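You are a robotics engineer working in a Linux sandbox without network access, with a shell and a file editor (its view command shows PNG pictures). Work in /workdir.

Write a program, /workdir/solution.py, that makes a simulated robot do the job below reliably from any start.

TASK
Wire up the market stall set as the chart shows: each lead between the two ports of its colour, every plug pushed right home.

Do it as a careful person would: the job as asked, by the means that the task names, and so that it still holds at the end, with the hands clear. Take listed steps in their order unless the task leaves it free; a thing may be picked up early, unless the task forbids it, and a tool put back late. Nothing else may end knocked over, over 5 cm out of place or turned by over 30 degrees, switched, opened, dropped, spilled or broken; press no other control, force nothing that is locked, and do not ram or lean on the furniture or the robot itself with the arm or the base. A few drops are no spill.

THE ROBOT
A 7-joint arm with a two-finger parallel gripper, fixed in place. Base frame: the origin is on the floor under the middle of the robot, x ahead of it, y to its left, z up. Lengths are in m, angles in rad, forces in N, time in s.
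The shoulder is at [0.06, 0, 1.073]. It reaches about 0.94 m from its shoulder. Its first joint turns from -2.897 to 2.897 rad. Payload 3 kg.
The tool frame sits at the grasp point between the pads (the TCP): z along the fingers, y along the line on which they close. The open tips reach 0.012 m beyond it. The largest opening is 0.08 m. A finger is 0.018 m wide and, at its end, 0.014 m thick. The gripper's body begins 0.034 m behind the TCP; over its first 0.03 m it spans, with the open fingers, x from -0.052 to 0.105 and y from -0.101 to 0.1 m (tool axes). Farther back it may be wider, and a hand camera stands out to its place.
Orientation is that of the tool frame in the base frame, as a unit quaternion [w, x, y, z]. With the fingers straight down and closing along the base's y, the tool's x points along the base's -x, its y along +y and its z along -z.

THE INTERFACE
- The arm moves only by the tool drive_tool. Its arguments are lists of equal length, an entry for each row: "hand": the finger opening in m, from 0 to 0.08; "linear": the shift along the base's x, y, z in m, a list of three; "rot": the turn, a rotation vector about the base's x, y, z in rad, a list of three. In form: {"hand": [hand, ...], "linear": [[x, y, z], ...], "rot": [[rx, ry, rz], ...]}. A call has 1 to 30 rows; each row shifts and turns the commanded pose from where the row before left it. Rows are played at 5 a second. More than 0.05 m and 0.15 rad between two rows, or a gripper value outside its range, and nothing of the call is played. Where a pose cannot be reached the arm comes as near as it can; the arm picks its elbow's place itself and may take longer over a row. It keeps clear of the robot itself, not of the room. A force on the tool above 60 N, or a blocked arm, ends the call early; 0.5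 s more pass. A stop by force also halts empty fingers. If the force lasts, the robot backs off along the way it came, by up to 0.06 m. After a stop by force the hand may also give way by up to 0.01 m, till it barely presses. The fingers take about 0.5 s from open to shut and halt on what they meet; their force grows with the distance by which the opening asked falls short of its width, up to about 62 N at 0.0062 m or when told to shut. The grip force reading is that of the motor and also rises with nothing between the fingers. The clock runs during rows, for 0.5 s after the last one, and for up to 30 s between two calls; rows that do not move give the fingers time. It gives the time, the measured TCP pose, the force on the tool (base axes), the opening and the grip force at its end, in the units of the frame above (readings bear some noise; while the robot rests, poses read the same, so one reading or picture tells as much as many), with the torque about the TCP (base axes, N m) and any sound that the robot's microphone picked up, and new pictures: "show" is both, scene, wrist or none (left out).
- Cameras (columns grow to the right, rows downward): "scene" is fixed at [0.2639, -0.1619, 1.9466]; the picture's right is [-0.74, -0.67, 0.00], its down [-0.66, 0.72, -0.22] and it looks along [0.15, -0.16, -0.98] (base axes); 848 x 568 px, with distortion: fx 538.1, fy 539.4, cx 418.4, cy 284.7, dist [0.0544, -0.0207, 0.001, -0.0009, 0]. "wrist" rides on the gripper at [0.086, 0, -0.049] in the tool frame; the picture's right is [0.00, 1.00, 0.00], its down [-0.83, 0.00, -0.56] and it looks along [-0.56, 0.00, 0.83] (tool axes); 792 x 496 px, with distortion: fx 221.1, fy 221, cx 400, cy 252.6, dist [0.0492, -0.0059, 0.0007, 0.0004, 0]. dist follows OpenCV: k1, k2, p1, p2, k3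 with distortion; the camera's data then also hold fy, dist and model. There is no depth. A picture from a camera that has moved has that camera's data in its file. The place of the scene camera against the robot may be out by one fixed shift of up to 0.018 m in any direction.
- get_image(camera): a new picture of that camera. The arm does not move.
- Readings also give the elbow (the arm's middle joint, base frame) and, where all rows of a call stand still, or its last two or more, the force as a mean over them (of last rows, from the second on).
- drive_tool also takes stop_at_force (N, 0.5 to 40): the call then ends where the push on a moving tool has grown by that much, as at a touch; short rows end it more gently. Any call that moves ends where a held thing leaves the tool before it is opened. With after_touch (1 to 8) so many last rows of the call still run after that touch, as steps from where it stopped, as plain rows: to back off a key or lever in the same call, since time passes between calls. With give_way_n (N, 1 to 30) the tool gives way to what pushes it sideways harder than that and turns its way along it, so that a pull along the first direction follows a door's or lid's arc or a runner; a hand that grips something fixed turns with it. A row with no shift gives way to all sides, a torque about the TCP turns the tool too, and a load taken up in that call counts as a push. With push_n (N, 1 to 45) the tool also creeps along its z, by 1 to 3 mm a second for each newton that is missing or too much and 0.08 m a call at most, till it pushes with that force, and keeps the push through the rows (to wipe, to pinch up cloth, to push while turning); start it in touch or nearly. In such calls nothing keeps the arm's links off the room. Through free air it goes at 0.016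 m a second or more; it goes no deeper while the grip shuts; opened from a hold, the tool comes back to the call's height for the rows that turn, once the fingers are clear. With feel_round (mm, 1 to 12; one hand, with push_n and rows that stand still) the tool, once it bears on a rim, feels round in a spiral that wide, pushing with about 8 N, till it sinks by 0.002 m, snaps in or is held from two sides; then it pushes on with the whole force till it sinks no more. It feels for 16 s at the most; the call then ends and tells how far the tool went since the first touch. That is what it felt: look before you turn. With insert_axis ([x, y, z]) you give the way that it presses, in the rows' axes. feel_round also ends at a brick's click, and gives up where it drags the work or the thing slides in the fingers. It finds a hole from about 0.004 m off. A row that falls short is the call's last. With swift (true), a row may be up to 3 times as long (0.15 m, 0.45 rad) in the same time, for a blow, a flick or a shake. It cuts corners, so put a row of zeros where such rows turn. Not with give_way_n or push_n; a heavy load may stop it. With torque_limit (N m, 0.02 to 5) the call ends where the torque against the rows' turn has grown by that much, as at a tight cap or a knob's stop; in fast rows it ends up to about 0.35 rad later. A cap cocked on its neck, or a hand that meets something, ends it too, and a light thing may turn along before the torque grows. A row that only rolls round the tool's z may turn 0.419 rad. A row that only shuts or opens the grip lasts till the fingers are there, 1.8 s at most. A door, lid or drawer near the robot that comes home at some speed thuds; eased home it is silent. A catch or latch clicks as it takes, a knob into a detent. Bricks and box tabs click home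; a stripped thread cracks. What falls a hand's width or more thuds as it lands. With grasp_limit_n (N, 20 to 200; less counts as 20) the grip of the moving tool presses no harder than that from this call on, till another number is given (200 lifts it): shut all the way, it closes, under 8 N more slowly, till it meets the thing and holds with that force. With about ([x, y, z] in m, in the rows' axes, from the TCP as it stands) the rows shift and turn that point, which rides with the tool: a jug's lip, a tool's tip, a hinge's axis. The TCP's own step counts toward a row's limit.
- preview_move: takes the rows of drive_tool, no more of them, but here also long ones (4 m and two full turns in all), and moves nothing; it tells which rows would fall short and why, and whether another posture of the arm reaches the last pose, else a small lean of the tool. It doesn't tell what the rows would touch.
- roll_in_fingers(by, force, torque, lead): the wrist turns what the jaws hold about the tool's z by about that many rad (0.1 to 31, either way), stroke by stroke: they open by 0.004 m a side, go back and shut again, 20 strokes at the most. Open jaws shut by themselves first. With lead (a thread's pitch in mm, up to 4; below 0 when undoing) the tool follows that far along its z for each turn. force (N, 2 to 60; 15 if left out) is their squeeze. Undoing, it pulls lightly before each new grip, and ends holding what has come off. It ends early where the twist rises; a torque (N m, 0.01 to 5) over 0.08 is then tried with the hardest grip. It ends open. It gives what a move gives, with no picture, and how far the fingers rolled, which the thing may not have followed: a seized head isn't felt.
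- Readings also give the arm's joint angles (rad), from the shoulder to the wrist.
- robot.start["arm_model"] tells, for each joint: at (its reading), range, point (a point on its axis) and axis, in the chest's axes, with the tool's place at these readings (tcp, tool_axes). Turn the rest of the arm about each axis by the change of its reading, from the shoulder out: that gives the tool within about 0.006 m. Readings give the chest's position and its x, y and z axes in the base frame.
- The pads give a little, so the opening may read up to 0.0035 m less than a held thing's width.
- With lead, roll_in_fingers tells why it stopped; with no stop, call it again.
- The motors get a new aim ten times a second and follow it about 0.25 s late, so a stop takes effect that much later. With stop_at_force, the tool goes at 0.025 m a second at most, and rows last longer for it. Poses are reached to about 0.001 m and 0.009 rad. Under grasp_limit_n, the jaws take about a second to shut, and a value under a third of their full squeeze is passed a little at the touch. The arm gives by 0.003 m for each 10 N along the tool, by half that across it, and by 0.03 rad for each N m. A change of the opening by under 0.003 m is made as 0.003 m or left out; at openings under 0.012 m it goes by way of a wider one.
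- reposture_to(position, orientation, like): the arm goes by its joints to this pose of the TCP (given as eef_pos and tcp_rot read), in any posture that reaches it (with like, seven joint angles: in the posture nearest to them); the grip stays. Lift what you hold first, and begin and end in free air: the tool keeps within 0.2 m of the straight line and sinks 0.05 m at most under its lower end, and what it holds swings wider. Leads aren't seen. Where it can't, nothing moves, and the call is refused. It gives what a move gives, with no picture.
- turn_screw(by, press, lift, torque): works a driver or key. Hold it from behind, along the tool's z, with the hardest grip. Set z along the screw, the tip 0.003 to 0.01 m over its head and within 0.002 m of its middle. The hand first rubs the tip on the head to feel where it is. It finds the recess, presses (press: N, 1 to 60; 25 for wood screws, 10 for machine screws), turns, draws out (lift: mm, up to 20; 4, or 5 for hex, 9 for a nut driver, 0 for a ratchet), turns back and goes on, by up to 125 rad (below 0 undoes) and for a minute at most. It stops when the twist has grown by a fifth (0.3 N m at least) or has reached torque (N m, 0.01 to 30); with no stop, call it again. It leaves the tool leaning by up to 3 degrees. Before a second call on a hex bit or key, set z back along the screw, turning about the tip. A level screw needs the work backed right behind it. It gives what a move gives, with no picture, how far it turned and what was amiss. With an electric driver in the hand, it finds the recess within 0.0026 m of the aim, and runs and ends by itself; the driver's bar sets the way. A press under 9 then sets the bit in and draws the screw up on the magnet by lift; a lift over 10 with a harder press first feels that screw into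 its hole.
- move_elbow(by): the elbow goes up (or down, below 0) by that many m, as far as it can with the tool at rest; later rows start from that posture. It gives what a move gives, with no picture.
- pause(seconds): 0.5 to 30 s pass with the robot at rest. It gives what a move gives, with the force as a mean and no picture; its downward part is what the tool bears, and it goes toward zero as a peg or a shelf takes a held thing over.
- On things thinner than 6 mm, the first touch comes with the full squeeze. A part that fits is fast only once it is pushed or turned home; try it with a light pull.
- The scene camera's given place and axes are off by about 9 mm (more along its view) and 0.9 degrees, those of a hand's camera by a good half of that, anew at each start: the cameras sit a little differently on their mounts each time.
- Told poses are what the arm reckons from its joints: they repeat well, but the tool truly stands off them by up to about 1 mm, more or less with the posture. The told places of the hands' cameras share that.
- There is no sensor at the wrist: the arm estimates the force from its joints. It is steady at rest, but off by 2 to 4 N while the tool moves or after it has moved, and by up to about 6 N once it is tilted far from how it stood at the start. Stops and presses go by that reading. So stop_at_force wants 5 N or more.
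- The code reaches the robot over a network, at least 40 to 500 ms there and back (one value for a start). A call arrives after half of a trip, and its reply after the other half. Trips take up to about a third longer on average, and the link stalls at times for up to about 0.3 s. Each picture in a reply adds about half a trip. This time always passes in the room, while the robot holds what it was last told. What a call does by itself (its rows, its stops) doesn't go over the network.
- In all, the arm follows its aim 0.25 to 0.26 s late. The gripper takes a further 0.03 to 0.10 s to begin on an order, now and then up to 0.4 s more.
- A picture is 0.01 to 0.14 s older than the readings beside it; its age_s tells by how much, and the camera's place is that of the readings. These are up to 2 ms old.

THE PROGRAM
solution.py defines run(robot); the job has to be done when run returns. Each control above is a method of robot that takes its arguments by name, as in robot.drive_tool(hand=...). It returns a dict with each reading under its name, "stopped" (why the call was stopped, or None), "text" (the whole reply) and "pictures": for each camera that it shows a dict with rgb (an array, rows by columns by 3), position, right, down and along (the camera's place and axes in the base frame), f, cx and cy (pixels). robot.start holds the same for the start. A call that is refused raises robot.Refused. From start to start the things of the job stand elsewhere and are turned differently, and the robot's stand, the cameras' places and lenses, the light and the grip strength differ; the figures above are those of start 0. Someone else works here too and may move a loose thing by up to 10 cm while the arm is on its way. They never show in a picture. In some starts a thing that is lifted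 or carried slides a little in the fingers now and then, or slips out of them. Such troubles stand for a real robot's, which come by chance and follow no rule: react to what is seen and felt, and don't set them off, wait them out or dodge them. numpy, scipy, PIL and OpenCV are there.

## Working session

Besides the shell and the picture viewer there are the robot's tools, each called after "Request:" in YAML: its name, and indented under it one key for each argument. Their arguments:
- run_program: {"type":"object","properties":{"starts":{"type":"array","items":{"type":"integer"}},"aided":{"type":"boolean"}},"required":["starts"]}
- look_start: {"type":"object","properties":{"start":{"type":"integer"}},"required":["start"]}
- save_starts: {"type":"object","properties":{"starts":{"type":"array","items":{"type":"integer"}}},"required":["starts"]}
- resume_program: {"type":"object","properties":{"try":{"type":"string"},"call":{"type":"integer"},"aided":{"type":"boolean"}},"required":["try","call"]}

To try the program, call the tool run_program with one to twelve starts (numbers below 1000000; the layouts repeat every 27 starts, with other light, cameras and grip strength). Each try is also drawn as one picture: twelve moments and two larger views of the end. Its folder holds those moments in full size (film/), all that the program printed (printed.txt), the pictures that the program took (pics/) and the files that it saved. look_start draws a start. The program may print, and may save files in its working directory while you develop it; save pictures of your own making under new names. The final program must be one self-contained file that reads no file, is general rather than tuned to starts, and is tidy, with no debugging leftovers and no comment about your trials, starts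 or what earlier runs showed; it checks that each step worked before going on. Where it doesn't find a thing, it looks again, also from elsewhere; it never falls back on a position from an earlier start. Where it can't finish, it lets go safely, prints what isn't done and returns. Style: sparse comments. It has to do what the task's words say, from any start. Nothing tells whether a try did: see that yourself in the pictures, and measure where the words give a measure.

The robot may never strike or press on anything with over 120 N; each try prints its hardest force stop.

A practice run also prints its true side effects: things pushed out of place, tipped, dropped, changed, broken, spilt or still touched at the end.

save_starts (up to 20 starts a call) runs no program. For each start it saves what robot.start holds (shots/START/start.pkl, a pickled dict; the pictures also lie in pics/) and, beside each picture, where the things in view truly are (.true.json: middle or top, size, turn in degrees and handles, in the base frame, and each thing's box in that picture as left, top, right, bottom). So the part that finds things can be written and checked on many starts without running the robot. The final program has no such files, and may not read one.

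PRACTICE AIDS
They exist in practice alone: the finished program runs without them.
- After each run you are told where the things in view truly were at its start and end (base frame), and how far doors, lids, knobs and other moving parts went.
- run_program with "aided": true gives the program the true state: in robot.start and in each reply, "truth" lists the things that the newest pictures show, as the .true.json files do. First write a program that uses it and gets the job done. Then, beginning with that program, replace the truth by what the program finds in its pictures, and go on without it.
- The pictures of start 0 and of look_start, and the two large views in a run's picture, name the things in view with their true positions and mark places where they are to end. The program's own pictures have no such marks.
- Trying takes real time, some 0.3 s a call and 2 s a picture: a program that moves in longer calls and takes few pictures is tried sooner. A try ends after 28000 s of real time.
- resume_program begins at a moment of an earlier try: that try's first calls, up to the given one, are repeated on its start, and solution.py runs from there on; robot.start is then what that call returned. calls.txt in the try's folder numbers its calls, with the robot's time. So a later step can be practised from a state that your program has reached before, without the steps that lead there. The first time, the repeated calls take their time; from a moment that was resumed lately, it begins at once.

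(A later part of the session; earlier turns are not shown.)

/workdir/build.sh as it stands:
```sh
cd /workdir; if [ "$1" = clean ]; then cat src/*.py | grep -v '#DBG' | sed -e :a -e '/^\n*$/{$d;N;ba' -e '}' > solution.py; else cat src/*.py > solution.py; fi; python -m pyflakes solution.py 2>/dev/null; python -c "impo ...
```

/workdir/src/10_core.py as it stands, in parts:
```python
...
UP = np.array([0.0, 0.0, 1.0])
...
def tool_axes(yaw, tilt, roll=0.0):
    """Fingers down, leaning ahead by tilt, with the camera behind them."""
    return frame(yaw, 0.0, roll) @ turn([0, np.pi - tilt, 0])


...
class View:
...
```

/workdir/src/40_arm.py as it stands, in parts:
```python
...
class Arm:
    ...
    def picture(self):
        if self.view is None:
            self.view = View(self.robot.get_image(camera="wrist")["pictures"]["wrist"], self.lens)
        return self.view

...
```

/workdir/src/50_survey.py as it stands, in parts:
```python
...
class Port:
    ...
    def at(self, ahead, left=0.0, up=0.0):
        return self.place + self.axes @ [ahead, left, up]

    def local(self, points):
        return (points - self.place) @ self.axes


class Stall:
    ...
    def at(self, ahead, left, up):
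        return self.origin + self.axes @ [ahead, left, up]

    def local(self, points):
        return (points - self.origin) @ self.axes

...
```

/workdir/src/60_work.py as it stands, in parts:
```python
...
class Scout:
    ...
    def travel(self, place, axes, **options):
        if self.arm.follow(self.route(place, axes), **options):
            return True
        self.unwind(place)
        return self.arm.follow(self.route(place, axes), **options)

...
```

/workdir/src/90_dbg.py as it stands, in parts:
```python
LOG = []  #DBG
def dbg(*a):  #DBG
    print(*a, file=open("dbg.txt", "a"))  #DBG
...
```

```bash
cd /workdir && cat src/60_work.py src/90_dbg.py
```

```text
# ---------------------------------------------------------------- moving and looking

class Scout:
    """Moves the hand about the stall and keeps track of what is loose there."""

    def __init__(self, arm, stall):
        self.arm, self.stall = arm, stall
        self.lying = []

    def clearance(self, place, axes):
        return self.stall.clearance(place + np.r_[HAND, finger_points(self.arm.hand)] @ axes.T)

    def route(self, place, axes):
        """Waypoints to a pose that keep above the leads and off the devices."""
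        arm, stall = self.arm, self.stall
        ends = [(arm.aim, arm.aim_axes), (place, axes)]
        needed = min(0.012, *(self.clearance(*end) - 0.002 for end in ends))
        for front in (1.0, -0.1, -0.15, -0.22):
            route = []
            for end, end_axes in ends:
                ahead, left, up = stall.local(end)
                route.append((stall.at(min(ahead, front), left, max(up, CARRY_HEIGHT)), end_axes))
            route.append(ends[1])
            if all(self.clearance(*pose) >= needed for pose in arm.poses_along(route)):
                break
        return route

    def unwind(self, towards):
        arm, stall = self.arm, self.stall
        start, end = (stall.at(min(p[0], -0.15), p[1], SAFE_HEIGHT) for p in map(stall.local, (arm.aim, towards)))
        arm.go(arm.aim + 0.04 * UP)
        arm.go(arm.within_reach(start, arm.aim_axes))
        if stall.local(arm.place)[2] > 0.15:
            arm.unwind(arm.within_reach(end, tool_axes(0.0, 0.0)))

    def travel(self, place, axes, **options):
        if self.arm.follow(self.route(place, axes), **options):
            return True
        self.unwind(place)
        return self.arm.follow(self.route(place, axes), **options)

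    def look_from(self, place, yaw, tilt, hand=0.03):
        axes = tool_axes(yaw, self.arm.easy_tilt(place, tilt))
        place = self.arm.within_reach(place, axes)
        while self.clearance(place, axes) < 0.02:
            place = place - 0.01 * self.stall.axes[:, 0]
        self.travel(place, axes, hand=hand, look=True)
        return self.arm.picture()

    def note_plugs(self, view, left):
        stall = self.stall
        ahead, side = np.mgrid[-0.34:0.02:0.001, left - 0.22:left + 0.22:0.001]
        plugs = spot_plugs(view, stall.origin + np.stack([ahead, side, 0 * side], -1) @ stall.axes.T)

        def in_view(plug):
            sight = plug.place + np.outer(np.linspace(0, 0.5, 30), view.place - plug.place)
            return (abs(stall.local(plug.place)[1] - left) < 0.19 and view.shows(view.project(plug.corners())).all()
                    and stall.clearance(sight) > 0.002)

        plugs = list(filter(in_view, plugs))
        kept = [p for p in self.lying if not in_view(p) and all(q.gap(p.place[None]) > 0.004 for q in plugs)]
        self.lying = []
        for colour in KINDS:
            wanted = sum(port.colour == colour and not port.filled for port in stall.ports)
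            known = [plug for plug in plugs + kept if plug.colour == colour]
            self.lying += sorted(known, key=lambda plug: plug.match < 0.7)[:wanted]
        dbg("  plugs", *["%s%s %.0f m%.2f" % (p.colour[0], np.round(stall.local(p.place)[:2] * 1e3), np.degrees(wrap(p.yaw - stall.yaw)), p.match) for p in plugs])  #DBG
        return [plug for plug in plugs if plug in self.lying]

    def look_down(self, point, height=0.115, swing=0.0):
        """A steep view of a point on the table, and the plugs that it shows."""
        yaw = self.stall.yaw + swing
        view = self.look_from(np.r_[point[:2], self.stall.level + height] - 0.015 * heading(yaw), yaw, 0.05)
        return view, self.note_plugs(view, self.stall.local(point)[1])

    def sweep(self, enough, sides=(0.33, 0.0, -0.33), ahead=-0.17):
        if self.stall.local(self.arm.aim)[1] < 0:
            sides = sides[::-1]
        for side in sides:
            if not enough():
                self.look_down(self.stall.at(ahead, side, 0), height=0.16)

    def place_loose(self, port, patches, sightings):
        """Takes a loose port's pose from those patches that lie past its end of the row."""
        stall = self.stall
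        neighbour, outward = (stall.ports[1], 1) if port.body is DRAWER else (stall.ports[-2], -1)
        for group in group_patches(patches, stall.level):
            ahead, left, up = neighbour.local(group[0]["pose"][:3])
            if (len(group) >= sightings and 0.05 < np.hypot(ahead, left) < 0.3 and left * outward > -0.02
                    and abs(up) < 0.012 and unlikeness(group, port.colour) < 20):
                pose = adjust([group], self.arm.lens, calibrate=False)[0]
                if abs(pose[2] - neighbour.place[2]) < 0.004:
                    port.place, port.yaw = pose[:3], pose[3]
                    dbg("loose", port.colour, len(group), np.round(neighbour.local(port.place) * 1e3, 1), np.degrees(port.yaw - stall.yaw))  #DBG
                    return True
        return False

    def look_at_port(self, port):
        """Finds a loose port afresh, from where it was last seen or else along its end of the row."""
        stall = self.stall
        beside = stall.ports[1].at(0, 0.13) if port.body is DRAWER else stall.ports[-2].at(0, -0.11)
        patches = []
        for swing, back in ((0.4, 0.07), (-0.3, 0.07), (0.0, 0.16), (0.5, 0.12), (-0.5, 0.12), (0.15, 0.08)):
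            target, yaw = (beside, stall.yaw) if port.place is None else (port.place, port.yaw)
            place = target + 0.06 * UP - (back + 0.08 * (port.place is None)) * heading(yaw + swing)
            patches += find_patches(self.look_from(place, yaw + swing, 0.45, hand=0.08))
            if self.place_loose(port, patches, 2):
                return True
            self.place_loose(port, patches, 1)
        return False

    def look_at_battery(self):
        """Finds the battery by its handle, which shows even when the modem hides its port."""
        modem, port = self.stall.ports[-2:]
        for side, back in ((-0.14, 0.05), (-0.2, 0.1), (-0.07, 0.1)):
            view = self.look_from(modem.at(-back, side, 0.3), self.stall.yaw, 0.1, hand=0.08)
            found = find_handle(view, self.stall, modem.at(0.12, -0.14))
            if found:
                port.place, port.yaw = found.place, found.yaw
                return True
        return False


# ---------------------------------------------------------------- making room

def home_pose(port, hold):
    """The tool's pose when a plug that is held in this way is home."""
    above = FINGER_LIFT + finger_drop(hold.tilt) - KINDS[port.colour].height / 2
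    return port.at(hold.along - BODY, 0, above), tool_axes(port.yaw, hold.tilt)


def room_at(stall, port, hold, loose=None):
    place, axes = home_pose(port, hold)
    return stall.clearance(place + HAND @ axes.T, loose and [loose])


def shifted_battery(port, shift, swing):
    yaw = port.yaw + swing
    return Port(port.colour, port.at(*BATTERY_MIDDLE) + shift - frame(yaw) @ BATTERY_MIDDLE, yaw, BATTERY)


def battery_route(stall):
    """The least move of the battery, sideways first, that lets the hand at both red ports."""
    modem, port = stall.ports[-2:]
    low, high = BATTERY
    foot = lattice(np.linspace(low[0], high[0], 11), np.linspace(low[1], high[1], 9), [0])
    moves = lattice(np.arange(-8, 8) * 0.01, np.arange(-9, 1) * 0.01, np.arange(-4, 11) * 0.07)
    effort = np.column_stack([np.hypot(moves[:, 0], moves[:, 1]) / MOST_SHIFT, np.abs(moves[:, 2]) / MOST_SWING])
    for ahead, left, swing in moves[np.argsort(np.linalg.norm(effort, 3, axis=1))]:
        moved = shifted_battery(port, stall.axes @ [ahead, left, 0], swing)
        outline = modem.local(moved.place + foot @ moved.axes.T)
        if box_gap(outline, MODEM_FOOT) < 0.01 or outline[:, 0].max() > 0.29 or outline[:, 1].min() < -0.34:
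            continue
        astray = [shifted_battery(moved, stall.axes @ [error, 0.008, 0], 0) for error in (-0.008, 0.008)]
        if all(room_at(stall, p, SHORT_HOLD, loose) > 0.002 for loose in astray for p in (loose, modem)):
            return [shifted_battery(port, stall.axes @ [0, left, 0], swing), moved]
    return None


def slide_battery(scout, route):
    """Slides the battery by its handle through the given poses of its port."""
    arm, port = scout.arm, scout.stall.ports[-1]

    def at_handle(pose, rise=0.0):
        return pose.at(*HANDLE) + rise * UP, tool_axes(pose.yaw, 0.42) @ turn([0, 0, -np.pi / 2])

    def above(place, axes):
        return [(place - 0.06 * axes[:, 2], axes), (place + 0.13 * UP - 0.1 * scout.stall.axes[:, 0], axes)]

    place, axes = at_handle(port)
    way_in = above(place, axes)[::-1]
    if not arm.can_follow(way_in + [at_handle(pose) for pose in [port] + route]):
        scout.unwind(place)
    if arm.follow(way_in, hand=0.045) and arm.go(place, step=0.01, stop_at_force=10):
        arm.go(hand=0.0, rest=3)
        if 0.01 < arm.width < 0.022:
            # Bearing part of its weight keeps it from tipping.
            arm.follow([at_handle(pose, 0.006) for pose in [port] + route], step=0.004, swing=0.035, rest=2)
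            port.yaw = bearing(np.cross(arm.axes[:, 0], UP))
            port.place = np.r_[(arm.place - port.axes @ HANDLE)[:2], port.place[2]]
            arm.go(np.r_[arm.place[:2], place[2]], arm.axes, step=0.002)
        arm.go(hand=0.045, rest=2)
    arm.follow(above(arm.aim, arm.aim_axes) + [(scout.stall.ports[-2].at(-0.1, -0.14, 0.24), tool_axes(port.yaw, 0.1))])


def make_room_at_battery(scout):
    stall = scout.stall
    modem, port = stall.ports[-2:]
    for _ in range(3):
        if min(room_at(stall, modem, LONG_HOLD), room_at(stall, port, LONG_HOLD)) > 0.002:
            return
        route = scout.look_at_battery() and battery_route(stall)
        if not route:
            return
        dbg("battery", *[(np.round(modem.local(p.place) * 1e3), round(np.degrees(p.yaw - stall.yaw))) for p in [port] + route])  #DBG
        slide_battery(scout, route)
        scout.look_at_port(port)


def put_battery_back(scout, first):
    """Brings the battery back near its first pose, if it had to go far."""
    port = scout.stall.ports[-1]

    def moved():
        return port.at(*BATTERY_MIDDLE) - first.at(*BATTERY_MIDDLE), wrap(port.yaw - first.yaw)

    def near():
        shift, swing = moved()
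        return np.linalg.norm(shift) < MOST_SHIFT and abs(swing) < MOST_SWING

    for _ in range(3):
        if near() or not scout.look_at_battery():
            break
        shift, swing = moved()
        shift *= min(1, 0.7 * MOST_SHIFT / max(np.linalg.norm(shift), 1e-6))
        slide_battery(scout, [shifted_battery(first, shift, np.clip(swing, -0.75 * MOST_SWING, 0.75 * MOST_SWING))])
        scout.look_at_battery()
    return near()


def make_room_at_drawer(scout):
    """Eases the drawer back if it stands out so far that it keeps the hand from the printer."""
    arm, stall = scout.arm, scout.stall
    port, printer = stall.ports[:2]
    for _ in range(3):
        if room_at(stall, printer, LONG_HOLD) > 0.002:
            return
        way = min(-printer.local(port.at(0, DRAWER[0][1]))[0] - 0.022, 0.03)
        axes = tool_axes(port.yaw, 0.7)
        if scout.travel(port.at(-0.035, -0.035, 0.025), axes, hand=0.0):
            arm.go(port.at(way - 0.01, -0.035, 0.025), step=0.002, stop_at_force=40)
            port.place = port.at(port.local(arm.place)[0] + 0.0146)
            arm.go(arm.aim - 0.04 * port.axes[:, 0], step=0.01)
        scout.look_at_port(port)


# ---------------------------------------------------------------- plugging

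Grip = namedtuple("Grip", "place yaw tilt width direct")


class Fitter(Scout):
    def find_plugs(self, colour):
        """A steep view of this lead, and its loose plugs."""
        wanted = sum(port.colour == colour and not port.filled for port in self.stall.ports)

        def known():
            return [plug for plug in self.lying if plug.colour == colour]

        self.sweep(known)
        if known():
            middle = np.mean([plug.place for plug in known()], 0)
            self.look_down(middle - 0.045 * self.stall.axes[:, 1] * (len(known()) == 1))
        self.sweep(lambda: len(known()) >= wanted)
        self.sweep(lambda: len(known()) >= wanted, (0.45, 0.17, -0.17, -0.42), -0.1)
        return known()

    def next_move(self, plugs, ports):
        """The left plug goes to the left port. That one goes first which does not cross its mate."""
        def left(thing):
            return self.stall.local(thing.place)[1]

        if len(plugs) < 2:
            return plugs[0], min(ports, key=lambda port: abs(left(port) - left(plugs[0])))
        plugs = sorted(plugs, key=left, reverse=True)
        inward = [left(plugs[0]) - left(ports[0]), left(ports[1]) - left(plugs[1])]
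        first = np.argmin([abs(way) + 10 * max(way - 0.02, 0) for way in inward])
        return plugs[first], ports[first]

    def hold_for(self, port):
        short_will_do = (room_at(self.stall, port, SHORT_HOLD) > 0.002
                         and self.arm.reach_left(*home_pose(port, SHORT_HOLD)) > 0.008)
        return SHORT_HOLD if short_will_do else LONG_HOLD

    def grips(self, plug, hold, trace):
        """The grips that can plug it in, then those that can only move it."""
        def grip(point, yaw, tilt, lift, width, direct=False):
            if not direct and abs(wrap(yaw - bearing(point - self.arm.shoulder))) > 1.9:
                yaw += np.pi
            return Grip(np.r_[point[:2], self.stall.level + lift + finger_drop(tilt)], yaw, tilt, width, direct)

        width, over_cable = plug.kind.width, CABLE + 0.0012
        raised = max(plug.at(0)[2] - self.stall.level - plug.kind.height / 2 - 0.001, 0)
        if abs(wrap(plug.yaw - self.stall.yaw)) < 1.7:
            yield grip(plug.at(hold.along), plug.yaw, hold.tilt, FINGER_LIFT + raised, width, True)
            if hold is SHORT_HOLD:
                yield grip(plug.at(hold.along + 0.001), plug.yaw, hold.tilt, over_cable, width, True)
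        for tilt in (0.1, 0.45):
            for lift, along in itertools.product((0.002, over_cable), (0.012, 0.022, 0.003)):
                yield grip(plug.at(along), plug.yaw, tilt, lift, width)
            for point, yaw in trace[2::3]:
                yield grip(point, yaw, tilt / 2, 0.0, CABLE)

    def choose_grip(self, plug, views, port, skip):
        """The first grip with room for the hand and nothing else under or between the fingers."""
        trace = trace_cable(views[0], plug, self.stall.level)
        own = [plug.corners(0.0012), plug.tail(0.0025)]
        own += [point + CORNERS * [0.008, CABLE + 0.003, CABLE + 0.002] @ frame(yaw).T for point, yaw in trace]
        others = [other for other in self.lying if plug.gap(other.place[None]) > 0.004]
        rated = []
        for grip in self.grips(plug, self.hold_for(port), trace):
            axes = tool_axes(grip.yaw, grip.tilt)
            hand = grip.place + np.r_[HAND, finger_points(grip.width + SPARE_OPENING)] @ axes.T
< truncated lines 304-388 >
...er in [port] if port.body else self.stall.ports[1:-1]:
                eye, rays = other.local(view.place), view.rays(patch["quad"]) @ other.axes
                shift = (eye - rays * eye[0] / rays[:, :1]).mean(0)
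                if np.linalg.norm(shift) < 0.003 and abs(other.local(patch["pose"][:3])[0]) < 0.012:
                    shifts.append(shift)
                    weights.append(1 / (0.04 ** 2 + eye[1] ** 2) ** 2)
        dbg("  sight", [np.round(s[1:] * 1e3, 2).tolist() for s in shifts], np.round(np.array(weights) / sum(weights), 2))  #DBG
        return port.at(*np.average(shifts, 0, weights)) if shifts else None

    def insert(self, plug, grip, port, feel):
        """Carries the held plug to its port and pushes it in; False if it is still in the hand or lost."""
        arm, kind = self.arm, plug.kind
        axes = tool_axes(port.yaw, grip.tilt)
        held = (plug.place - arm.place) @ arm.axes * [1, 0, 1]
        loop = np.mean([p.place for p in self.lying + self.stall.ports if p.colour == port.colour and p is not port], 0)
        side = np.copysign(0.03, port.local(loop)[1])
        for left in (side, -side):
            place = port.at(-BODY / 2 - kind.nose - 0.025, left, 0.036) - axes @ held
            while self.clearance(place, axes) < 0.012:
                place = place - 0.01 * port.axes[:, 0]
            if not arm.follow(self.route(place, axes), step=0.02, look=True) or arm.width < kind.width - 0.003:
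                return False
            mouth = self.sight(port, arm.view)
            if mouth is not None:
                break
        else:
            if port.body:
                return False
            mouth = port.place
        expected = Plug(plug.colour, arm.place + arm.axes @ held, [port.yaw, 0, 0])
        seen = fit_plug(expected, [arm.view], HELD)
        slip = (seen.place - expected.place) @ port.axes
        dbg("  held", np.round(slip * 1e3, 2), np.round(np.degrees(seen.angles[1:]), 1), round(seen.match, 2))  #DBG
        if seen.match > 0.3:
            if abs(seen.angles[2]) > 0.1 or abs(slip[2]) > (0.003 if feel else 0.0018):
                return False
            held = held + 0.7 * (port.axes @ (slip * [0, 1, 1])) @ arm.axes
        socket = Socket(self, port, mouth, held + (BODY / 2 + kind.nose) * port.axes[:, 0] @ axes, grip.tilt)
        if not socket.enter(feel):
            return False
        port.filled = socket.push_home()
        if not port.filled and not socket.holds():
            socket.leave()
            return False
        arm.go(arm.place)
        self.let_go()
        if not port.filled:
            self.check(port)
        return True

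    def seat(self, port, view):
        """The plug that this view shows in the port, or None."""
        fits = [fit_plug(Plug(port.colour, port.at(-BODY / 2 - out), [port.yaw, 0, 0]), [view], SEATED)
                for out in (0, 0.004, 0.008)]
        plug = max(fits, key=lambda fit: fit.match)
        dbg("  seat", port.colour, np.round((port.local(plug.place) + [BODY / 2, 0, 0]) * 1e3, 1), round(plug.match, 2))  #DBG
        return plug if plug.match > 0.4 else None

    def check(self, port):
        """Looks closely at a port, and presses home a plug that stands out of it."""
        arm, kind = self.arm, KINDS[port.colour]
        snapped, port.filled = port.filled, True
        for tilt in (0.8, 0.7):
            plug = self.seat(port, self.look_from(port.at(-0.04, 0, 0.1), port.yaw, 0.2, hand=0.06))
            if plug and snapped and port.local(plug.at(BODY))[0] > -SEAT_GAP:
                return
            port.filled = snapped = False
            axes = tool_axes(port.yaw, tilt)
            place = port.at(port.local(plug.at(-0.002))[0], 0, 0.004)
            if not plug or not self.travel(place + 0.025 * UP, axes, hand=kind.width + 0.01):
                return
            arm.go(place + (arm.aim - arm.place), step=0.005, stop_at_force=10)
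            arm.go(hand=0.0, rest=3)
            if abs(arm.width - kind.width) < 0.003:
                depth = port.local(plug.at(BODY + kind.nose))[0]
                socket = Socket(self, port, port.place, (port.at(depth) - arm.place) @ arm.axes, tilt)
                snapped = socket.push_home() or socket.tip()[0] > kind.nose - 0.001
                arm.go(arm.place)
            self.let_go()
            port.filled = True
        port.filled = snapped

    def fit_one(self, colour, failures):
        """One go at one plug of a lead."""
        arm = self.arm
        ports = [port for port in self.stall.ports if port.colour == colour and not port.filled]
        plugs = self.find_plugs(colour)
        if not plugs:
            return
        plug, port = self.next_move(plugs, ports)
        steep = arm.picture()
        if np.linalg.norm(plug.place - steep.place) > 0.24:
            steep = self.look_down(plug.place - 0.045 * self.stall.axes[:, 1])[0]
        yaw = self.stall.yaw + np.clip(wrap(plug.yaw - self.stall.yaw), -1.4, 1.4)
        views = [steep, self.look_from(plug.at(0) + (CARRY_HEIGHT - 0.005) * UP, yaw, 0.5, hand=0.04)]
        if fit_plug(plug, views[1:], LYING).match < 0.25 and failures % 2 == 0:
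            return
        plug = fit_plug(plug, views, LYING)
        dbg("  plug", np.round(self.stall.local(plug.place) * 1e3 - [0, 0, plug.kind.height * 500], 1), np.round(np.degrees(wrap(plug.angles - [self.stall.yaw, 0, 0])), 1), round(plug.match, 2), "port", self.stall.ports.index(port))  #DBG
        grip = self.choose_grip(plug, views, port, self.misses)
        if grip is None:
            return
        way = self.way_to(self.free_spot(plug, views, port), plug, grip)
        before_port = home_pose(Port(colour, port.at(-0.02), port.yaw), self.hold_for(port))
        if not self.pick(grip, [before_port] if grip.direct else way):
            self.misses += 1
            return
        self.misses = 0
        true_in_hand = abs(plug.angles[1]) < 0.05 and abs(arm.width + PAD_GIVE - grip.width) < 0.0008
        if not (grip.direct and (true_in_hand or failures > 3)):
            dbg("  SHIFT")  #DBG
            self.shift_plug(plug, grip, way)
        elif self.insert(plug, grip, port, feel=failures > 1):
            self.lying = [other for other in self.lying if plug.gap(other.place[None]) > 0.004]
            return
        else:
            dbg("  SETDOWN")  #DBG
            if arm.width > 0.002:
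                arm.follow(self.route(*way[0]), step=0.02)
                arm.go(*way[1], step=0.005, stop_at_force=8)
            self.let_go()
            if port.body:
                self.look_at_port(port)
        for other in self.lying:
            if plug.gap(other.place[None]) < 0.004:
                other.place = np.r_[way[1][0][:2], other.place[2]]

    def fit_lead(self, colour):
        ports = [port for port in self.stall.ports if port.colour == colour]
        failures = self.misses = 0
        while failures < 7 and not all(port.filled for port in ports):
            dbg("==", colour, failures, "t=%.0f" % self.arm.reply["time"])  #DBG
            before = sum(port.filled for port in ports)
            self.fit_one(colour, failures)
            failures = 0 if sum(port.filled for port in ports) > before else failures + 1

    def inspect(self):
        ports = [port for port in self.stall.ports if port.place is not None]
        if self.stall.local(self.arm.aim)[1] < 0:
            ports.reverse()
        for i in range(0, len(ports), 2):
            middle = np.mean([port.place for port in ports[i:i + 2]], 0)
            view = self.look_from(middle + 0.1 * UP - 0.04 * self.stall.axes[:, 0], self.stall.yaw, 0.2, hand=0.06)
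            for port in ports[i:i + 2]:
                plug = self.seat(port, view)
                if not (plug and port.filled and port.local(plug.at(BODY))[0] > -SEAT_GAP):
                    self.check(port)


class Socket:
    """Works the held plug into a port. Depths are those of the plug's tip behind the port's face."""

    def __init__(self, scout, port, mouth, held_tip, tilt):
        self.arm, self.held_tip, self.tilt = scout.arm, held_tip, tilt
        self.mouth = Port(port.colour, mouth, port.yaw)
        self.nose = KINDS[port.colour].nose
        self.trim, self.rest_force = np.zeros(3), 0.0
        self.arm.sounds.clear()
        self.deepest = 0.004
        for depth in np.arange(0.004, self.nose + 0.012, 0.0005):
            place, axes = self.pose(min(depth, self.nose))
            if scout.stall.clearance(place + HAND @ axes.T) < 0.0005 or self.arm.reach_left(*self.pose(depth)) < 0.0005:
                break
            self.deepest = depth

    def pose(self, depth, yaw=0.0, pitch=0.0):
        axes = tool_axes(self.mouth.yaw + yaw, self.tilt - pitch)
        return self.mouth.at(*(self.trim + [depth, 0, 0])) - axes @ self.held_tip, axes

    def tip(self):
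        return self.mouth.local(self.arm.place + self.arm.axes @ self.held_tip)

    def push(self):
        return -self.arm.force @ self.mouth.axes[:, 0] - self.rest_force

    def move(self, depth, yaw=0.0, pitch=0.0, step=0.003):
        done = self.arm.go(*self.pose(depth, yaw, pitch), step=step, swing=0.025)
        dbg("      d=%.1f" % (depth * 1e3), np.round(self.tip() * 1e3, 1), round(self.push(), 1), self.arm.reply.get("heard") or "")  #DBG
        return done

    def leave(self):
        self.move(-0.02)

    def enter(self, feel):
        """Lines the tip up and eases it past the rim; backs off if it meets the rim."""
        width = self.arm.width
        if not self.move(-0.016, step=0.012):
            return False
        for depth in (-0.008, -0.003):
            self.move(depth)
            self.trim += 0.8 * np.clip([depth, 0, 0] - self.tip(), -0.002, 0.002)
        self.rest_force = np.clip(self.push(), -4, 4)
        for depth in np.arange(0.002, 0.0075, 0.0018):
            if abs(self.arm.width - width) > 0.001 or not self.move(depth, step=0.002) or self.push() > 7:
                break
            if self.tip()[0] > 0.004:
                return True
        if feel and self.tip()[0] < 0.003:
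            self.move(-0.001)
            self.arm.go(rest=3, push_n=10, feel_round=3, insert_axis=self.mouth.axes[:, 0].tolist())
            self.trim[1:] = self.tip()[1:]
        if self.tip()[0] > 0.003 and self.arm.width > width - 0.001:
            return True
        self.leave()
        return False

    def push_home(self):
        """Pushes till the plug snaps in and bears firmly, rocking it a little if it binds."""
        depth = max(self.tip()[0], self.nose - 0.004)
        while depth < self.deepest and self.push() < (10 if self.arm.heard("snap") else 24):
            depth = min(depth + 0.0025, self.deepest)
            if not self.move(depth):
                break
        if self.push() > 10 and not self.arm.heard("snap"):
            for yaw, pitch in ((0, 0.045), (0, -0.045), (0.035, 0), (-0.035, 0), (0, 0)):
                if not self.arm.heard("snap"):
                    self.move(depth, yaw, pitch)
        return self.arm.heard("snap")

    def holds(self):
        """Whether the socket keeps the plug from following the hand to either side."""
        depth, places = self.tip()[0] - 0.001, []
        for side in (0.0015, -0.003, 0.0015):
            self.trim[1] += side
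            self.move(depth)
            places.append(self.tip()[1])
        return places[0] - places[1] < 0.0018


# ---------------------------------------------------------------- the job

def wire_up(fitter, patches):
    stall = fitter.stall
    drawer, battery = stall.ports[0], stall.ports[-1]
    if not fitter.place_loose(drawer, patches, 3):
        fitter.place_loose(drawer, patches, 1)
        fitter.look_at_port(drawer)
    measured = fitter.place_loose(battery, patches, 3)
    if drawer.place is None or not (measured or fitter.look_at_battery() or fitter.look_at_port(battery)):
        raise Stuck("the drawer's or the battery's port was not found")
    first = Port(battery.colour, battery.place, battery.yaw)
    make_room_at_drawer(fitter)
    make_room_at_battery(fitter)
    if not measured and battery.place is first.place:
        fitter.look_at_port(battery)
    fitter.sweep(lambda: False)

    def front(colour):
        return np.mean([stall.local(plug.place)[0] for plug in fitter.lying if plug.colour == colour] or [-1])

    for _ in range(3):
        # The leads nearest the devices go first, or the others would be laid over their plugs.
        for colour in sorted(KINDS, key=front, reverse=True):
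            fitter.fit_lead(colour)
        fitter.inspect()
        if all(port.filled for port in stall.ports):
            break
    if not put_battery_back(fitter, first):
        print("Not done: the battery is not back in its place.")
    for number, port in enumerate(stall.ports, 1):
        if not port.filled:
            print(f"Not done: no plug is home in port {number} from the left ({port.colour}).")


def run(robot):
    arm = Arm(robot)
    dbg_start(arm)  #DBG
    try:
        stall, patches = survey(arm)
        fitter = Fitter(arm, stall)
        STATE.update(stall=stall, arm=arm)  #DBG
        wire_up(fitter, patches)
        fitter.travel(stall.at(-0.2, np.clip(stall.local(arm.aim)[1], -0.25, 0.25), 0.25), tool_axes(stall.yaw, 0.1))
    except (Stuck, robot.Refused) as reason:
        print(f"Not done: the stall is not wired up, as {reason}.")
        arm.go(hand=min(arm.width + 0.01, 0.08), rest=2)
        arm.go(arm.aim + 0.08 * UP - 0.04 * arm.aim_axes[:, 2])
    finally:  #DBG
        dbg_end(arm)  #DBG


LOG = []  #DBG
def dbg(*a):  #DBG
    print(*a, file=open("dbg.txt", "a"))  #DBG
def dbg_move(a, wp, options):  #DBG
    r = a.reply  #DBG
    dbg("   #%d t=%.1f" % (len(LOG) - 1, r["time"]), np.round(a.place, 4), "err", np.round((a.place - wp[-1][0]) * 1e3, 1), "F", a.force, "w", a.width, r["grip_force"], "P" if a.view else "", r["stopped"] or "", {k: v for k, v in r.items() if k not in LOG[0] and k not in ("mean force", "truth") and "joints allow" not in k} or "")  #DBG
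def dbg_save():  #DBG
    import pickle  #DBG
    out = []  #DBG
    for r in LOG:  #DBG
        r = dict(r)  #DBG
        r["pictures"] = {c: dict(p, rgb=cv2.imencode(".png", p["rgb"])[1]) for c, p in (r.get("pictures") or {}).items()}  #DBG
        out.append(r)  #DBG
    for i in range(0, len(out), 50):  #DBG
        pickle.dump(out[i:i + 50], open("log%02d.pkl" % (i // 50), "wb"))  #DBG
STATE = {}  #DBG
def dbg_start(arm):  #DBG
    np.set_printoptions(suppress=True, linewidth=200)  #DBG
def dbg_end(arm):  #DBG
    import pickle  #DBG
    if STATE:  #DBG
        st = STATE["stall"]  #DBG
        pickle.dump(dict(error=arm.lens.error, white=arm.lens.white, ports=[(p.colour, p.place, p.yaw) for p in st.ports]), open("survey.pkl", "wb"))  #DBG
        dbg("END", "".join(p.colour[0] if p.filled else "-" for p in st.ports), arm.reply["time"], len(LOG))  #DBG
    dbg_save()  #DBG
```

```bash
cd /workdir && sed -n 298,392p src/60_work.py
```

```text
        own += [point + CORNERS * [0.008, CABLE + 0.003, CABLE + 0.002] @ frame(yaw).T for point, yaw in trace]
        others = [other for other in self.lying if plug.gap(other.place[None]) > 0.004]
        rated = []
        for grip in self.grips(plug, self.hold_for(port), trace):
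            axes = tool_axes(grip.yaw, grip.tilt)
            hand = grip.place + np.r_[HAND, finger_points(grip.width + SPARE_OPENING)] @ axes.T
            if (min(self.stall.clearance(hand + rise * UP) for rise in (0, 0.02, 0.04)) < 0.003
                    or self.arm.reach_left(grip.place, axes) < 0.003):
                continue
            half = (grip.width + SPARE_OPENING) / 2 + 0.014
            jaws = grip.place + lattice(np.linspace(-0.009, 0.009, 7), np.arange(-half, half, 0.002),
                                        np.linspace(-0.004, 0.012, 7)) @ axes.T
            jaws = jaws[jaws[:, 2] > self.stall.level + 0.0015] + CABLE / 2 * UP * (jaws[:, 2].min() > self.stall.level + CABLE)
            if grip.direct:
                jaws = np.r_[jaws, plug.at(BODY + np.arange(-0.01, 0.008, 0.001)) + (plug.kind.height + CABLE) / 2 * UP]
            clutter = occupied(jaws, views, own).sum() + 100 * sum(other.gap(hand) < 0.002 for other in others)
            rated.append((max(clutter, 3), len(rated), grip))
        dbg("  grips", [(int(c), "D" if g.direct else "c" if g.width == CABLE else "b") for c, _, g in rated], len(trace))  #DBG
        return sorted(rated)[skip % len(rated)][2] if rated else None

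    def free_spot(self, plug, views, port):
        """A bare place to lay the plug down, facing its port and near it."""
        stall = self.stall
        patch = lattice(np.arange(-0.045, 0.035, 0.003), np.arange(-0.03, 0.031, 0.003), [0.002]) @ stall.axes.T
        axes = tool_axes(stall.yaw, SHORT_HOLD.tilt)
        others = [other for other in self.lying if plug.gap(other.place[None]) > 0.004]
        best = stall.at(min(stall.local(port.place)[0], 0) - 0.1, stall.local(port.place)[1], 0)
        spots = []
        for ahead, left in lattice(np.arange(-0.22, -0.06, 0.025), np.arange(-0.12, 0.121, 0.02)):
            spot = stall.at(ahead, stall.local(plug.place)[1] + left, 0)
            place = spot + 0.016 * UP - 0.014 * stall.axes[:, 0]
            hand = place + HAND @ axes.T
            trouble = (sum(other.gap(hand) < 0.004 for other in others) + 3 * (stall.clearance(hand) < 0.02)
                       + 3 * (self.arm.reach_left(spot, tool_axes(stall.yaw, 0.05)) < 0.005)
                       + 8 * occupied(spot + patch, views[:1], [plug.corners(0.002), plug.tail(0.003)]).mean())
            spots.append((trouble + np.linalg.norm(spot - best), len(spots), spot))
        return min(spots)[2]

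    def pick(self, grip, onward):
        """Takes hold, provided that the arm can go on from there to the onward poses."""
        arm, axes = self.arm, tool_axes(grip.yaw, grip.tilt)
        above = (grip.place + 0.02 * UP, axes)
        rest = [(grip.place, axes), (grip.place + 0.05 * UP, axes), *onward]
        if not arm.can_follow(self.route(*above) + rest):
            self.unwind(grip.place)
            if not arm.can_follow(self.route(*above) + rest):
                return False
        if arm.follow(self.route(*above), hand=grip.width + SPARE_OPENING + 0.002 * (grip.width == CABLE), step=0.025):
            free = arm.force[2]
            arm.go(grip.place + (arm.aim - arm.place) * [1, 1, 0.5], step=0.005, stop_at_force=12)
            if arm.place[2] - grip.place[2] < 0.004:
                if arm.force[2] - free > 5:
                    arm.go(arm.place)
                arm.go(hand=0.0, rest=3)
                if -0.003 < arm.width - grip.width < 0.005:
                    return True
        self.let_go()
        return False

    def let_go(self):
        arm = self.arm
        arm.go(hand=min(max(arm.width, CABLE) + 0.009, 0.08), rest=2)
        arm.go(arm.aim + 0.03 * UP - 0.02 * arm.aim_axes[:, 2], step=0.02)

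    def way_to(self, spot, plug, grip):
        """The poses that bring the held plug over the spot and down on it, turned to face the devices."""
        azimuth = bearing(spot - self.arm.shoulder)
        yaw = azimuth + np.clip(wrap(grip.yaw - azimuth) + wrap(self.stall.yaw - plug.yaw), -1.9, 1.9)
        axes = tool_axes(yaw, grip.tilt)
        place = np.r_[(spot + frame(yaw - grip.yaw) @ (grip.place - plug.place))[:2], grip.place[2] + 0.0005]
        while self.clearance(place, axes) < 0.008:
            place = place - 0.01 * self.stall.axes[:, 0]
        return [(place + (0.012 if grip.width == CABLE else 0.025) * UP, axes), (place, axes)]

    def shift_plug(self, plug, grip, way):
        """Draws the plug back, out from under whatever may lie on it, and lays it down elsewhere."""
        arm = self.arm
        way = [(np.r_[grip.place[:2], way[0][0][2]], arm.aim_axes)] + way
        for _ in range(12):
            way[0] = (way[0][0] - 0.02 * self.stall.axes[:, 0], arm.aim_axes)
            if all(self.clearance(*pose) > 0.002 for pose in arm.poses_along(way)):
                break
        arm.follow(way[:-1], step=0.012, swing=0.1)
        arm.go(*way[-1], step=0.005, stop_at_force=8)
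        self.let_go()

    def sight(self, port, view):
        """Where the port is by this view alone, which shares the errors of the arm's present posture."""
        shifts, weights = [], []
        for patch in find_patches(view):
            for other in [port] if port.body else self.stall.ports[1:-1]:
                eye, rays = other.local(view.place), view.rays(patch["quad"]) @ other.axes
                shift = (eye - rays * eye[0] / rays[:, :1]).mean(0)
                if np.linalg.norm(shift) < 0.003 and abs(other.local(patch["pose"][:3])[0]) < 0.012:
                    shifts.append(shift)
```

```bash
cd /workdir && cat src/20_ports.py src/25_calib.py src/30_leads.py src/35_plugs.py; cat lib.py show.py
```

```text
# ---------------------------------------------------------------- ports

PATCH = np.array([0.0, 0.030, 0.026])
SQUARE = np.array([[0, 1, 1], [0, -1, 1], [0, -1, -1], [0, 1, -1]]) / 2.0
PORT_HUES = [(-60, 78), (78, 180), (180, 280)]


def edge_offsets(image, uv, normal, reach):
    """How far out along the normals an image falls from 1 to 0, and its values either side."""
    steps = np.arange(-reach, reach + 0.01, 0.25)
    profile = sample(image, uv[:, None] + steps[:, None] * normal[:, None])
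    inner, outer = profile[:, :3].mean(1), profile[:, -3:].mean(1)
    share = (profile - outer[:, None]) / np.maximum(inner - outer, 0.2)[:, None]
    return np.clip((share - 0.2) / 0.6, 0, 1).sum(1) * 0.25 - reach - 0.125, inner, outer


def sharpen_quad(view, quad):
    middle = quad.mean(0)
    ring = np.r_[quad, (quad + np.roll(quad, 1, 0)) / 2] - middle
    colour, ground = (np.median(sample(view.rgb, middle + out * ring), 0) for out in (0.7, 1.35))
    image = contrast(view.rgb, colour, ground + 40)
    for _ in range(3):
        lines = []
        sides = np.linalg.norm(quad - np.roll(quad, -1, 0), axis=1)
        if sides.min() < 5:
            return None
        for a, b, length in zip(quad, np.roll(quad, -1, 0), sides):
            normal = np.array([b[1] - a[1], a[0] - b[0]]) / length
            depth = normal @ (a - quad.mean(0))
            normal *= np.sign(depth)
            uv = a + np.linspace(0.18, 0.82, max(6, int(length * 0.7)))[:, None] * (b - a)
            reach = np.clip(np.round(abs(depth) * 1.6) / 4, 2, 4)
            n = view.to_plane(uv + edge_offsets(image, uv, normal[None], reach)[0][:, None] * normal)
            across = np.linalg.svd(n - n.mean(0), full_matrices=False)[2][1]
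            if np.std(n @ across) * view.focal[0] > 0.35:
                return None
            lines.append([*across, -across @ n.mean(0)])
        corners = np.cross(np.roll(lines, 1, 0), lines)
        if np.abs(corners[:, 2]).min() < 0.2:
            return None
        quad = view.to_pixels(corners[:, :2] / corners[:, 2:])
    return quad


def patch_corners(pose):
    return pose[:3] + (PATCH * SQUARE) @ frame(pose[3]).T


def measure_patch(view, quad):
    rays = view.rays(quad)
    rays /= np.linalg.norm(rays, axis=1, keepdims=True)
    yaw = bearing(rays.mean(0))
    local = rays @ frame(yaw)
    by_side = np.argsort(local[:, 1] / local[:, 0])
    right, left = (sorted(pair, key=lambda i: local[i, 2]) for pair in (by_side[:2], by_side[2:]))
    quad = quad[[left[1], right[1], right[0], left[0]]]
    guess = view.place + rays.mean(0) * PATCH[1] * 1.2 / np.linalg.norm(rays[0] - rays[2])
    fit = least_squares(lambda x: (view.project(patch_corners(x)) - quad).ravel(), [*guess, yaw],
                        x_scale=[0.01, 0.01, 0.01, 0.3], max_nfev=30)
    size = np.sqrt(cv2.contourArea(np.float32(quad)))
    if np.abs(fit.fun).max() > 0.5 + 0.02 * size:
        return None
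    up, side = np.mgrid[-0.009:0.00901:0.0005, -0.011:0.01101:0.0005]
    uv = view.project(fit.x[:3] + np.stack([0 * up, side, up], -1) @ frame(fit.x[3]).T)
    hsv = sample(view.hsv, uv)
    rim = (np.abs(up) > 0.0075) | (np.abs(side) > 0.0095)
    chroma = hsv[..., 1] * hsv[..., 2]
    dark = np.clip(1 - chroma / np.median(chroma[rim]), 0, 1)
    if dark[np.hypot(up, side) < 0.0015].mean() < 0.25:
        return None
    return {"hue": np.median(hsv[..., 0][rim]), "hole": dark[~rim].sum() * 0.25, "quad": quad, "size": size,
            "pose": fit.x, "view": view}


def find_patches(view):
    """Upright coloured patches with a dark hole in the middle."""
    found = []
    for hues in PORT_HUES:
        for contour in cv2.findContours(view.mask(hues), cv2.RETR_EXTERNAL, cv2.CHAIN_APPROX_SIMPLE)[0]:
            hull = cv2.convexHull(contour)
            area = cv2.contourArea(hull)
            if not 70 < area < 12000 or cv2.contourArea(contour) < 0.75 * area or len(hull) < 4:
                continue
            quad = cv2.approxPolyN(hull.astype(np.float32), 4).reshape(-1, 2).astype(float)
            quad = sharpen_quad(view, quad) if len(quad) == 4 and view.shows(quad, 5).all() else None
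            found.append(None if quad is None else measure_patch(view, quad))
    return [patch for patch in found if patch]


def group_patches(patches, level):
    """Sightings of one port together; what is far above the table is no port."""
    groups = []
    for patch in sorted(patches, key=lambda p: np.linalg.norm(p["pose"][:3] - p["view"].place)):
        place = patch["pose"][:3]
        if abs(place[2] - level - PORT_HEIGHT) > 0.05 or np.linalg.norm(place - patch["view"].place) > 0.48:
            continue
        gaps = [np.linalg.norm(group[0]["pose"][:3] - place) for group in groups]
        if min(gaps, default=1) < 0.028:
            groups[int(np.argmin(gaps))].append(patch)
        elif min(gaps, default=1) > 0.042:
            groups.append([patch])
    return groups


def adjust(groups, lens, calibrate):
    """Port poses from all their sightings, and with calibrate the camera's error on its mount too."""
    patches = [patch for group in groups for patch in group]
    owner = np.repeat(np.arange(len(groups)), [len(group) for group in groups])
    places = np.array([p["view"].told_place for p in patches])
    axes = np.array([p["view"].told_axes for p in patches])
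    quads = np.array([p["quad"] for p in patches])
    outward = np.sign(quads - quads.mean(1, keepdims=True))

    def misfit(x):
        error = x[:6] if calibrate else lens.error
        ports = x[6:].reshape(-1, 5)
        corners = np.array([patch_corners(port) for port in ports])[owner]
        c = (np.einsum("nkj,nji->nki", corners - places[:, None], axes) - error[:3]) @ turn(error[3:])
        off = patches[0]["view"].to_pixels(c[..., :2] / c[..., 2:]) + outward * ports[owner, 4, None, None] - quads
        shift = off.mean(1, keepdims=True)
        return np.r_[shift.ravel(), 0.7 * (off - shift).ravel(), 10 * x[:6], 0.3 * ports[:, 4]]

    guess = np.r_[lens.error, np.ravel([[*group[0]["pose"], 0] for group in groups])]
    x = least_squares(misfit, guess, loss="soft_l1", f_scale=0.3, x_scale="jac", max_nfev=25).x
    if calibrate:
        lens.error = x[:6]
    return x[6:].reshape(-1, 5)[:, :4]


def unlikeness(group, colour):
    """Print and light shift a port's hue a good deal, so the size of its hole counts as well."""
    near = group[:3]
    hue, hole = np.median([p["hue"] for p in near]), np.median([p["hole"] for p in near])
    return ((hue - KINDS[colour].hue) / 14) ** 2 + ((hole - KINDS[colour].hole) / 16) ** 2


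def row_frame(points):
    """Middle and heading of a row of points; the heading points across it, away from the robot."""
    middle = points.mean(0)
    across = np.linalg.svd((points - middle)[:, :2], full_matrices=False)[2][1]
    return middle, bearing(across * np.sign(across @ middle[:2]))


# ---------------------------------------------------------------- leads

def lead_pixels(view):
    """Coloured pixels with bare table round them."""
    s, v = view.hsv[..., 1], view.hsv[..., 2]
    bare = cv2.blur(((s < 0.2) & (v > 0.3)).astype(np.float32), (25, 25)) > 0.55
    return {colour: view.mask(kind.hues, 0.33) & bare for colour, kind in KINDS.items()}


def locate_leads(first, second):
    """The level on which two views of the leads agree, and the leads' points on it."""
    seen, again = lead_pixels(first), lead_pixels(second)
    best = (None, np.zeros((0, 3)))
    for z in np.arange(first.place[2] - 0.65, first.place[2] - 0.15, 0.004):
        points = []
        for colour in KINDS:
            p = first.on_level(np.argwhere(seen[colour])[::2, ::-1], z)
            agree = sample(again[colour].astype(np.float32), second.project(p)) > 0.5
            points.append(p[agree & (np.linalg.norm(p[:, :2], axis=1) < 1.0)])
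        points = np.concatenate(points)
        if len(points) > len(best[1]):
            best = (z, points)
    return best[0], np.unique(np.round(best[1] / 0.01), axis=0) * 0.01


CORNERS = lattice(*[(-0.5, 0.5)] * 3)
# doubt in a plug's place (along its own axes) and in its angles
FLAT = (0.01, 0.01, 0.0005, 0.3, 0.02, 0.02)
LYING = (0.01, 0.01, 0.002, 0.3, 0.06, 0.06)
HELD = (0.0005, 0.002, 0.003, 0.002, 0.01, 0.06)
SEATED = (0.005, 0.0005, 0.0005, 0.02, 0.02, 0.02)


class Plug:
    """A plug's body: its middle, and its yaw, pitch and roll."""

    def __init__(self, colour, place, angles):
        self.colour, self.kind = colour, KINDS[colour]
        self.place, self.angles = np.array(place, float), np.array(angles, float)
        self.yaw, self.axes = self.angles[0], frame(*angles)
        self.size = np.array([BODY, self.kind.width, self.kind.height])
        self.match = 0.0

    def at(self, along):
        """The point of the axis that lies so far ahead of the body's rear end."""
        return self.place + np.multiply.outer(np.subtract(along, BODY / 2), self.axes[:, 0])

    def corners(self, grown=0.0):
        return self.place + (CORNERS * (self.size + 2 * grown)) @ self.axes.T

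    def gap(self, points):
        return box_gap((points - self.place) @ self.axes, (-self.size / 2, self.size / 2 + [self.kind.nose, 0, 0]))

    def tail(self, grown=0.0):
        return self.at(-0.008) + (CORNERS * (np.array([0.016, 0.005, 0.004]) + 2 * grown)) @ self.axes.T


def fill_hull(image, points, value):
    cv2.fillConvexPoly(image, cv2.convexHull(np.int32(np.round(points * 16))), value, shift=4)


def outline(view, plug):
    """Points of the body's silhouette, as weights on its corners, and the outward normals there."""
    uv = view.project(plug.corners())
    hull = cv2.convexHull(np.float32(uv), returnPoints=False).ravel()
    weights, normals = [], []
    for a, b in zip(hull, np.roll(hull, -1)):
        length = np.linalg.norm(uv[b] - uv[a])
        normal = np.array([uv[b, 1] - uv[a, 1], uv[a, 0] - uv[b, 0]]) / max(length, 1e-6)
        for share in np.linspace(0.12, 0.88, min(int(0.75 * length), 40)):
            weights.append((1 - share) * np.eye(8)[a] + share * np.eye(8)[b])
            normals.append(normal * np.sign(normal @ (uv[a] - uv.mean(0))))
    weights, normals = np.reshape(weights, (-1, 8)), np.reshape(normals, (-1, 2))
    tail = cv2.convexHull(np.float32(view.project(plug.tail(0.0012))))
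    clear = np.array([cv2.pointPolygonTest(tail, tuple(p), False) < 0 for p in weights @ uv + 1.5 * normals], bool)
    clear &= view.shows(weights @ uv, 4)
    return weights[clear], normals[clear]


def fit_plug(plug, views, slack):
    """Fits the body's silhouette to the views."""
    def posed(x):
        return Plug(plug.colour, plug.place + plug.axes @ x[:3], plug.angles + x[3:6])

    def misfit(x):
        corners = posed(x).corners(x[6] - BEVEL)
        return np.concatenate([((view.project(w @ corners) - uv) * n).sum(1) for view, w, n, uv in edges])

    x, scale = np.zeros(7), np.r_[slack, 0.0002]
    tints = [view.tint(plug.colour, view.project(plug.corners())) for view in views]
    for reach in (4, 3, 2.5, 2.5):
        edges, count, now = [], 0, posed(x)
        for view, tint in zip(views, tints):
            weights, normals = outline(view, now)
            uv = view.project(weights @ now.corners(x[6] - BEVEL))
            offset, inner, outer = edge_offsets(tint, uv, normals, reach)
            good = (inner > 0.25) & (np.abs(outer) < 0.35 * inner)
            edges.append((view, weights[good], normals[good], (uv + offset[:, None] * normals)[good]))
            count += len(uv)
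        x = least_squares(lambda x: np.r_[misfit(x), np.tile(x / scale, 9) / 3], x, x_scale=scale,
                          loss="soft_l1", f_scale=0.4, max_nfev=6).x
    fitted = posed(x)
    fitted.match = (np.abs(misfit(x)) < 0.8).sum() / max(count, 20)
    fitted.grown = x[6]  #DBG
    return fitted


def spot_plugs(view, ground):
    """The plugs that lie on a grid of table points 1 mm apart."""
    uv = view.project(ground + 0.006 * UP)
    masks = {colour: sample(mask, uv) for colour, mask in view.leads.items()}
    bare = 1 - sum(masks.values())
    across = np.column_stack([ground[0, 1] - ground[0, 0], ground[1, 0] - ground[0, 0]]) * 1e6
    plugs = []
    for colour, mask in masks.items():
        bulk = cv2.GaussianBlur(mask, (0, 0), 5) * (cv2.blur(mask, (61, 61)) < 0.5)
        for _ in range(5):
            _, peak, _, cell = cv2.minMaxLoc(bulk)
            if peak < 0.45:
                break
            cv2.circle(bulk, cell, 22, 0, -1)
            own, empty = (cv2.getRectSubPix(image, (91, 91), cell) for image in (mask, bare))
            place = ground[cell[::-1]] + KINDS[colour].height / 2 * UP
            guesses = []
            for yaw in np.arange(24) * np.pi / 12:
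                plug = Plug(colour, place, [yaw, 0, 0])
                shape = np.zeros((71, 71), np.float32)
                for part in (plug.corners(), plug.tail()):
                    rays = part - view.place
                    flat = view.place + rays * (ground[0, 0, 2] + 0.006 - view.place[2]) / rays[:, 2:]
                    fill_hull(shape, (flat - place) @ across + 35, 1)
                score = (cv2.matchTemplate(own - empty, shape, cv2.TM_CCORR)
                         - cv2.matchTemplate(own, cv2.dilate(shape, disc(5)) - shape, cv2.TM_CCORR)) / shape.sum()
                _, best, _, shift = cv2.minMaxLoc(score)
                guesses.append((best, yaw, shift))
            score, yaw, shift = max(guesses)
            if score < 0.4:
                continue
            plug = Plug(colour, place + across @ np.subtract(shift, 10) * 1e-6, [yaw, 0, 0])
            plug = fit_plug(plug, [view], FLAT)
            beyond = np.arange(0.002, 0.03, 0.002)
            wide = cv2.dilate(view.leads[colour], disc(2))
            behind, ahead = (sample(wide, view.project(plug.at(along))).sum() for along in (-beyond, BODY + beyond))
            if ahead > behind + 3:
                plug = fit_plug(Plug(colour, plug.place, [plug.yaw + np.pi, 0, 0]), [view], FLAT)
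            plug.score = score  #DBG
            if plug.match > 0.45:
                plugs.append(plug)
    plugs.sort(key=lambda plug: -plug.match)
    return [p for i, p in enumerate(plugs) if all(q.gap(p.place[None]) > 0.004 for q in plugs[:i])]


def trace_cable(view, plug, level):
    """Points 6 mm apart along the cable behind a plug, each with the heading towards the plug."""
    own = cv2.GaussianBlur(view.leads[plug.colour], (0, 0), 1.5)
    image = own + 0.25 * (sum(view.leads.values()) - view.leads[plug.colour])
    point, yaw, trace = plug.at(-0.01), plug.yaw, []
    for _ in range(20):
        bends = np.linspace(-0.4, 0.4, 17)
        sag = 0.15 * (level + CABLE / 2 - point[2])
        steps = np.array([sag * UP - 0.006 * heading(yaw + bend) for bend in bends])
        scores = sample(image, view.project(point + np.multiply.outer([0.7, 1.0, 1.5, 2.0], steps))).mean(0)
        best = np.argmax(scores - 0.2 * np.abs(bends))
        if scores[best] < 0.2:
            break
        point, yaw = point + steps[best], yaw + bends[best]
        trace.append((point, yaw))
    return trace


def occupied(points, views, own=()):
    """Which points hold a piece of a lead, as far as the views agree; own are boxes to leave out."""
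    maybe, seen = np.ones(len(points), bool), np.zeros(len(points), bool)
    for view in views:
        image = sum(view.leads.values())
        for corners in own:
            if ((corners - view.place) @ view.axes[:, 2]).min() > 0.01:
                fill_hull(image, view.project(corners), -1)
        uv = view.project(points)
        value = sample(image, np.round(uv))
        maybe &= (value != 0) | ~view.shows(uv)
        seen |= value > 0
    return maybe & seen


import glob,pickle,sys
exec(''.join(open(f).read() for f in sorted(glob.glob('/workdir/src/*.py'))))
from montage import montage
np.set_printoptions(suppress=True, linewidth=200, precision=4)
def load(d):
    L=[]
    for f in sorted(glob.glob(d+'/log[0-9]*.pkl')): L+=pickle.load(open(f,'rb'))
    for r in L:
        for c,p in r['pictures'].items(): p['rgb']=cv2.imdecode(p['rgb'],1)
    return L
from lib import *
d=sys.argv[1]; L=load(d)
idx=[i for i,r in enumerate(L) if 'wrist' in r['pictures']]
if len(sys.argv)>2:
    sel=eval(sys.argv[2]); idx=[i for i in idx if i in sel]
sc=float(sys.argv[3]) if len(sys.argv)>3 else 0.6
print(idx)
montage([L[i]['pictures']['wrist']['rgb'][::-1,::-1,::-1].copy() for i in idx],int(1600//(792*sc)),'viz/a.png',sc,labels=idx)
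```

```bash
cd /workdir && python - <<'E'
import re
p='src/60_work.py'; s=open(p).read()
s=s.replace("""            port.filled = snapped = False
            axes = tool_axes(port.yaw, tilt)
            place = port.at(port.local(plug.at(-0.002))[0], 0, 0.004)
            if not plug or not self.travel(place + 0.025 * UP, axes, hand=kind.width + 0.01):
                return
""","""            port.filled = snapped = False
            if not plug:
                return
            place = port.at(port.local(plug.at(-0.002))[0], 0, 0.004)
            if not self.travel(place + 0.025 * UP, tool_axes(port.yaw, tilt), hand=kind.width + 0.01):
                return
""")
open(p,'w').write(s)
p='src/40_arm.py'; s=open(p).read()
s=s.replace("""            self.view = View(self.robot.get_image(camera="wrist")["pictures"]["wrist"], self.lens)
""","""            pictures = self.robot.get_image(camera="wrist")["pictures"]
            self.view = View(pictures["wrist"], self.lens)
            LOG.append(dict(self.reply, pictures=pictures))  #DBG
            dbg("   #%d P image" % (len(LOG) - 1))  #DBG
""")
open(p,'w').write(s)
E
sh build.sh
```

```text
1529 solution.py
```

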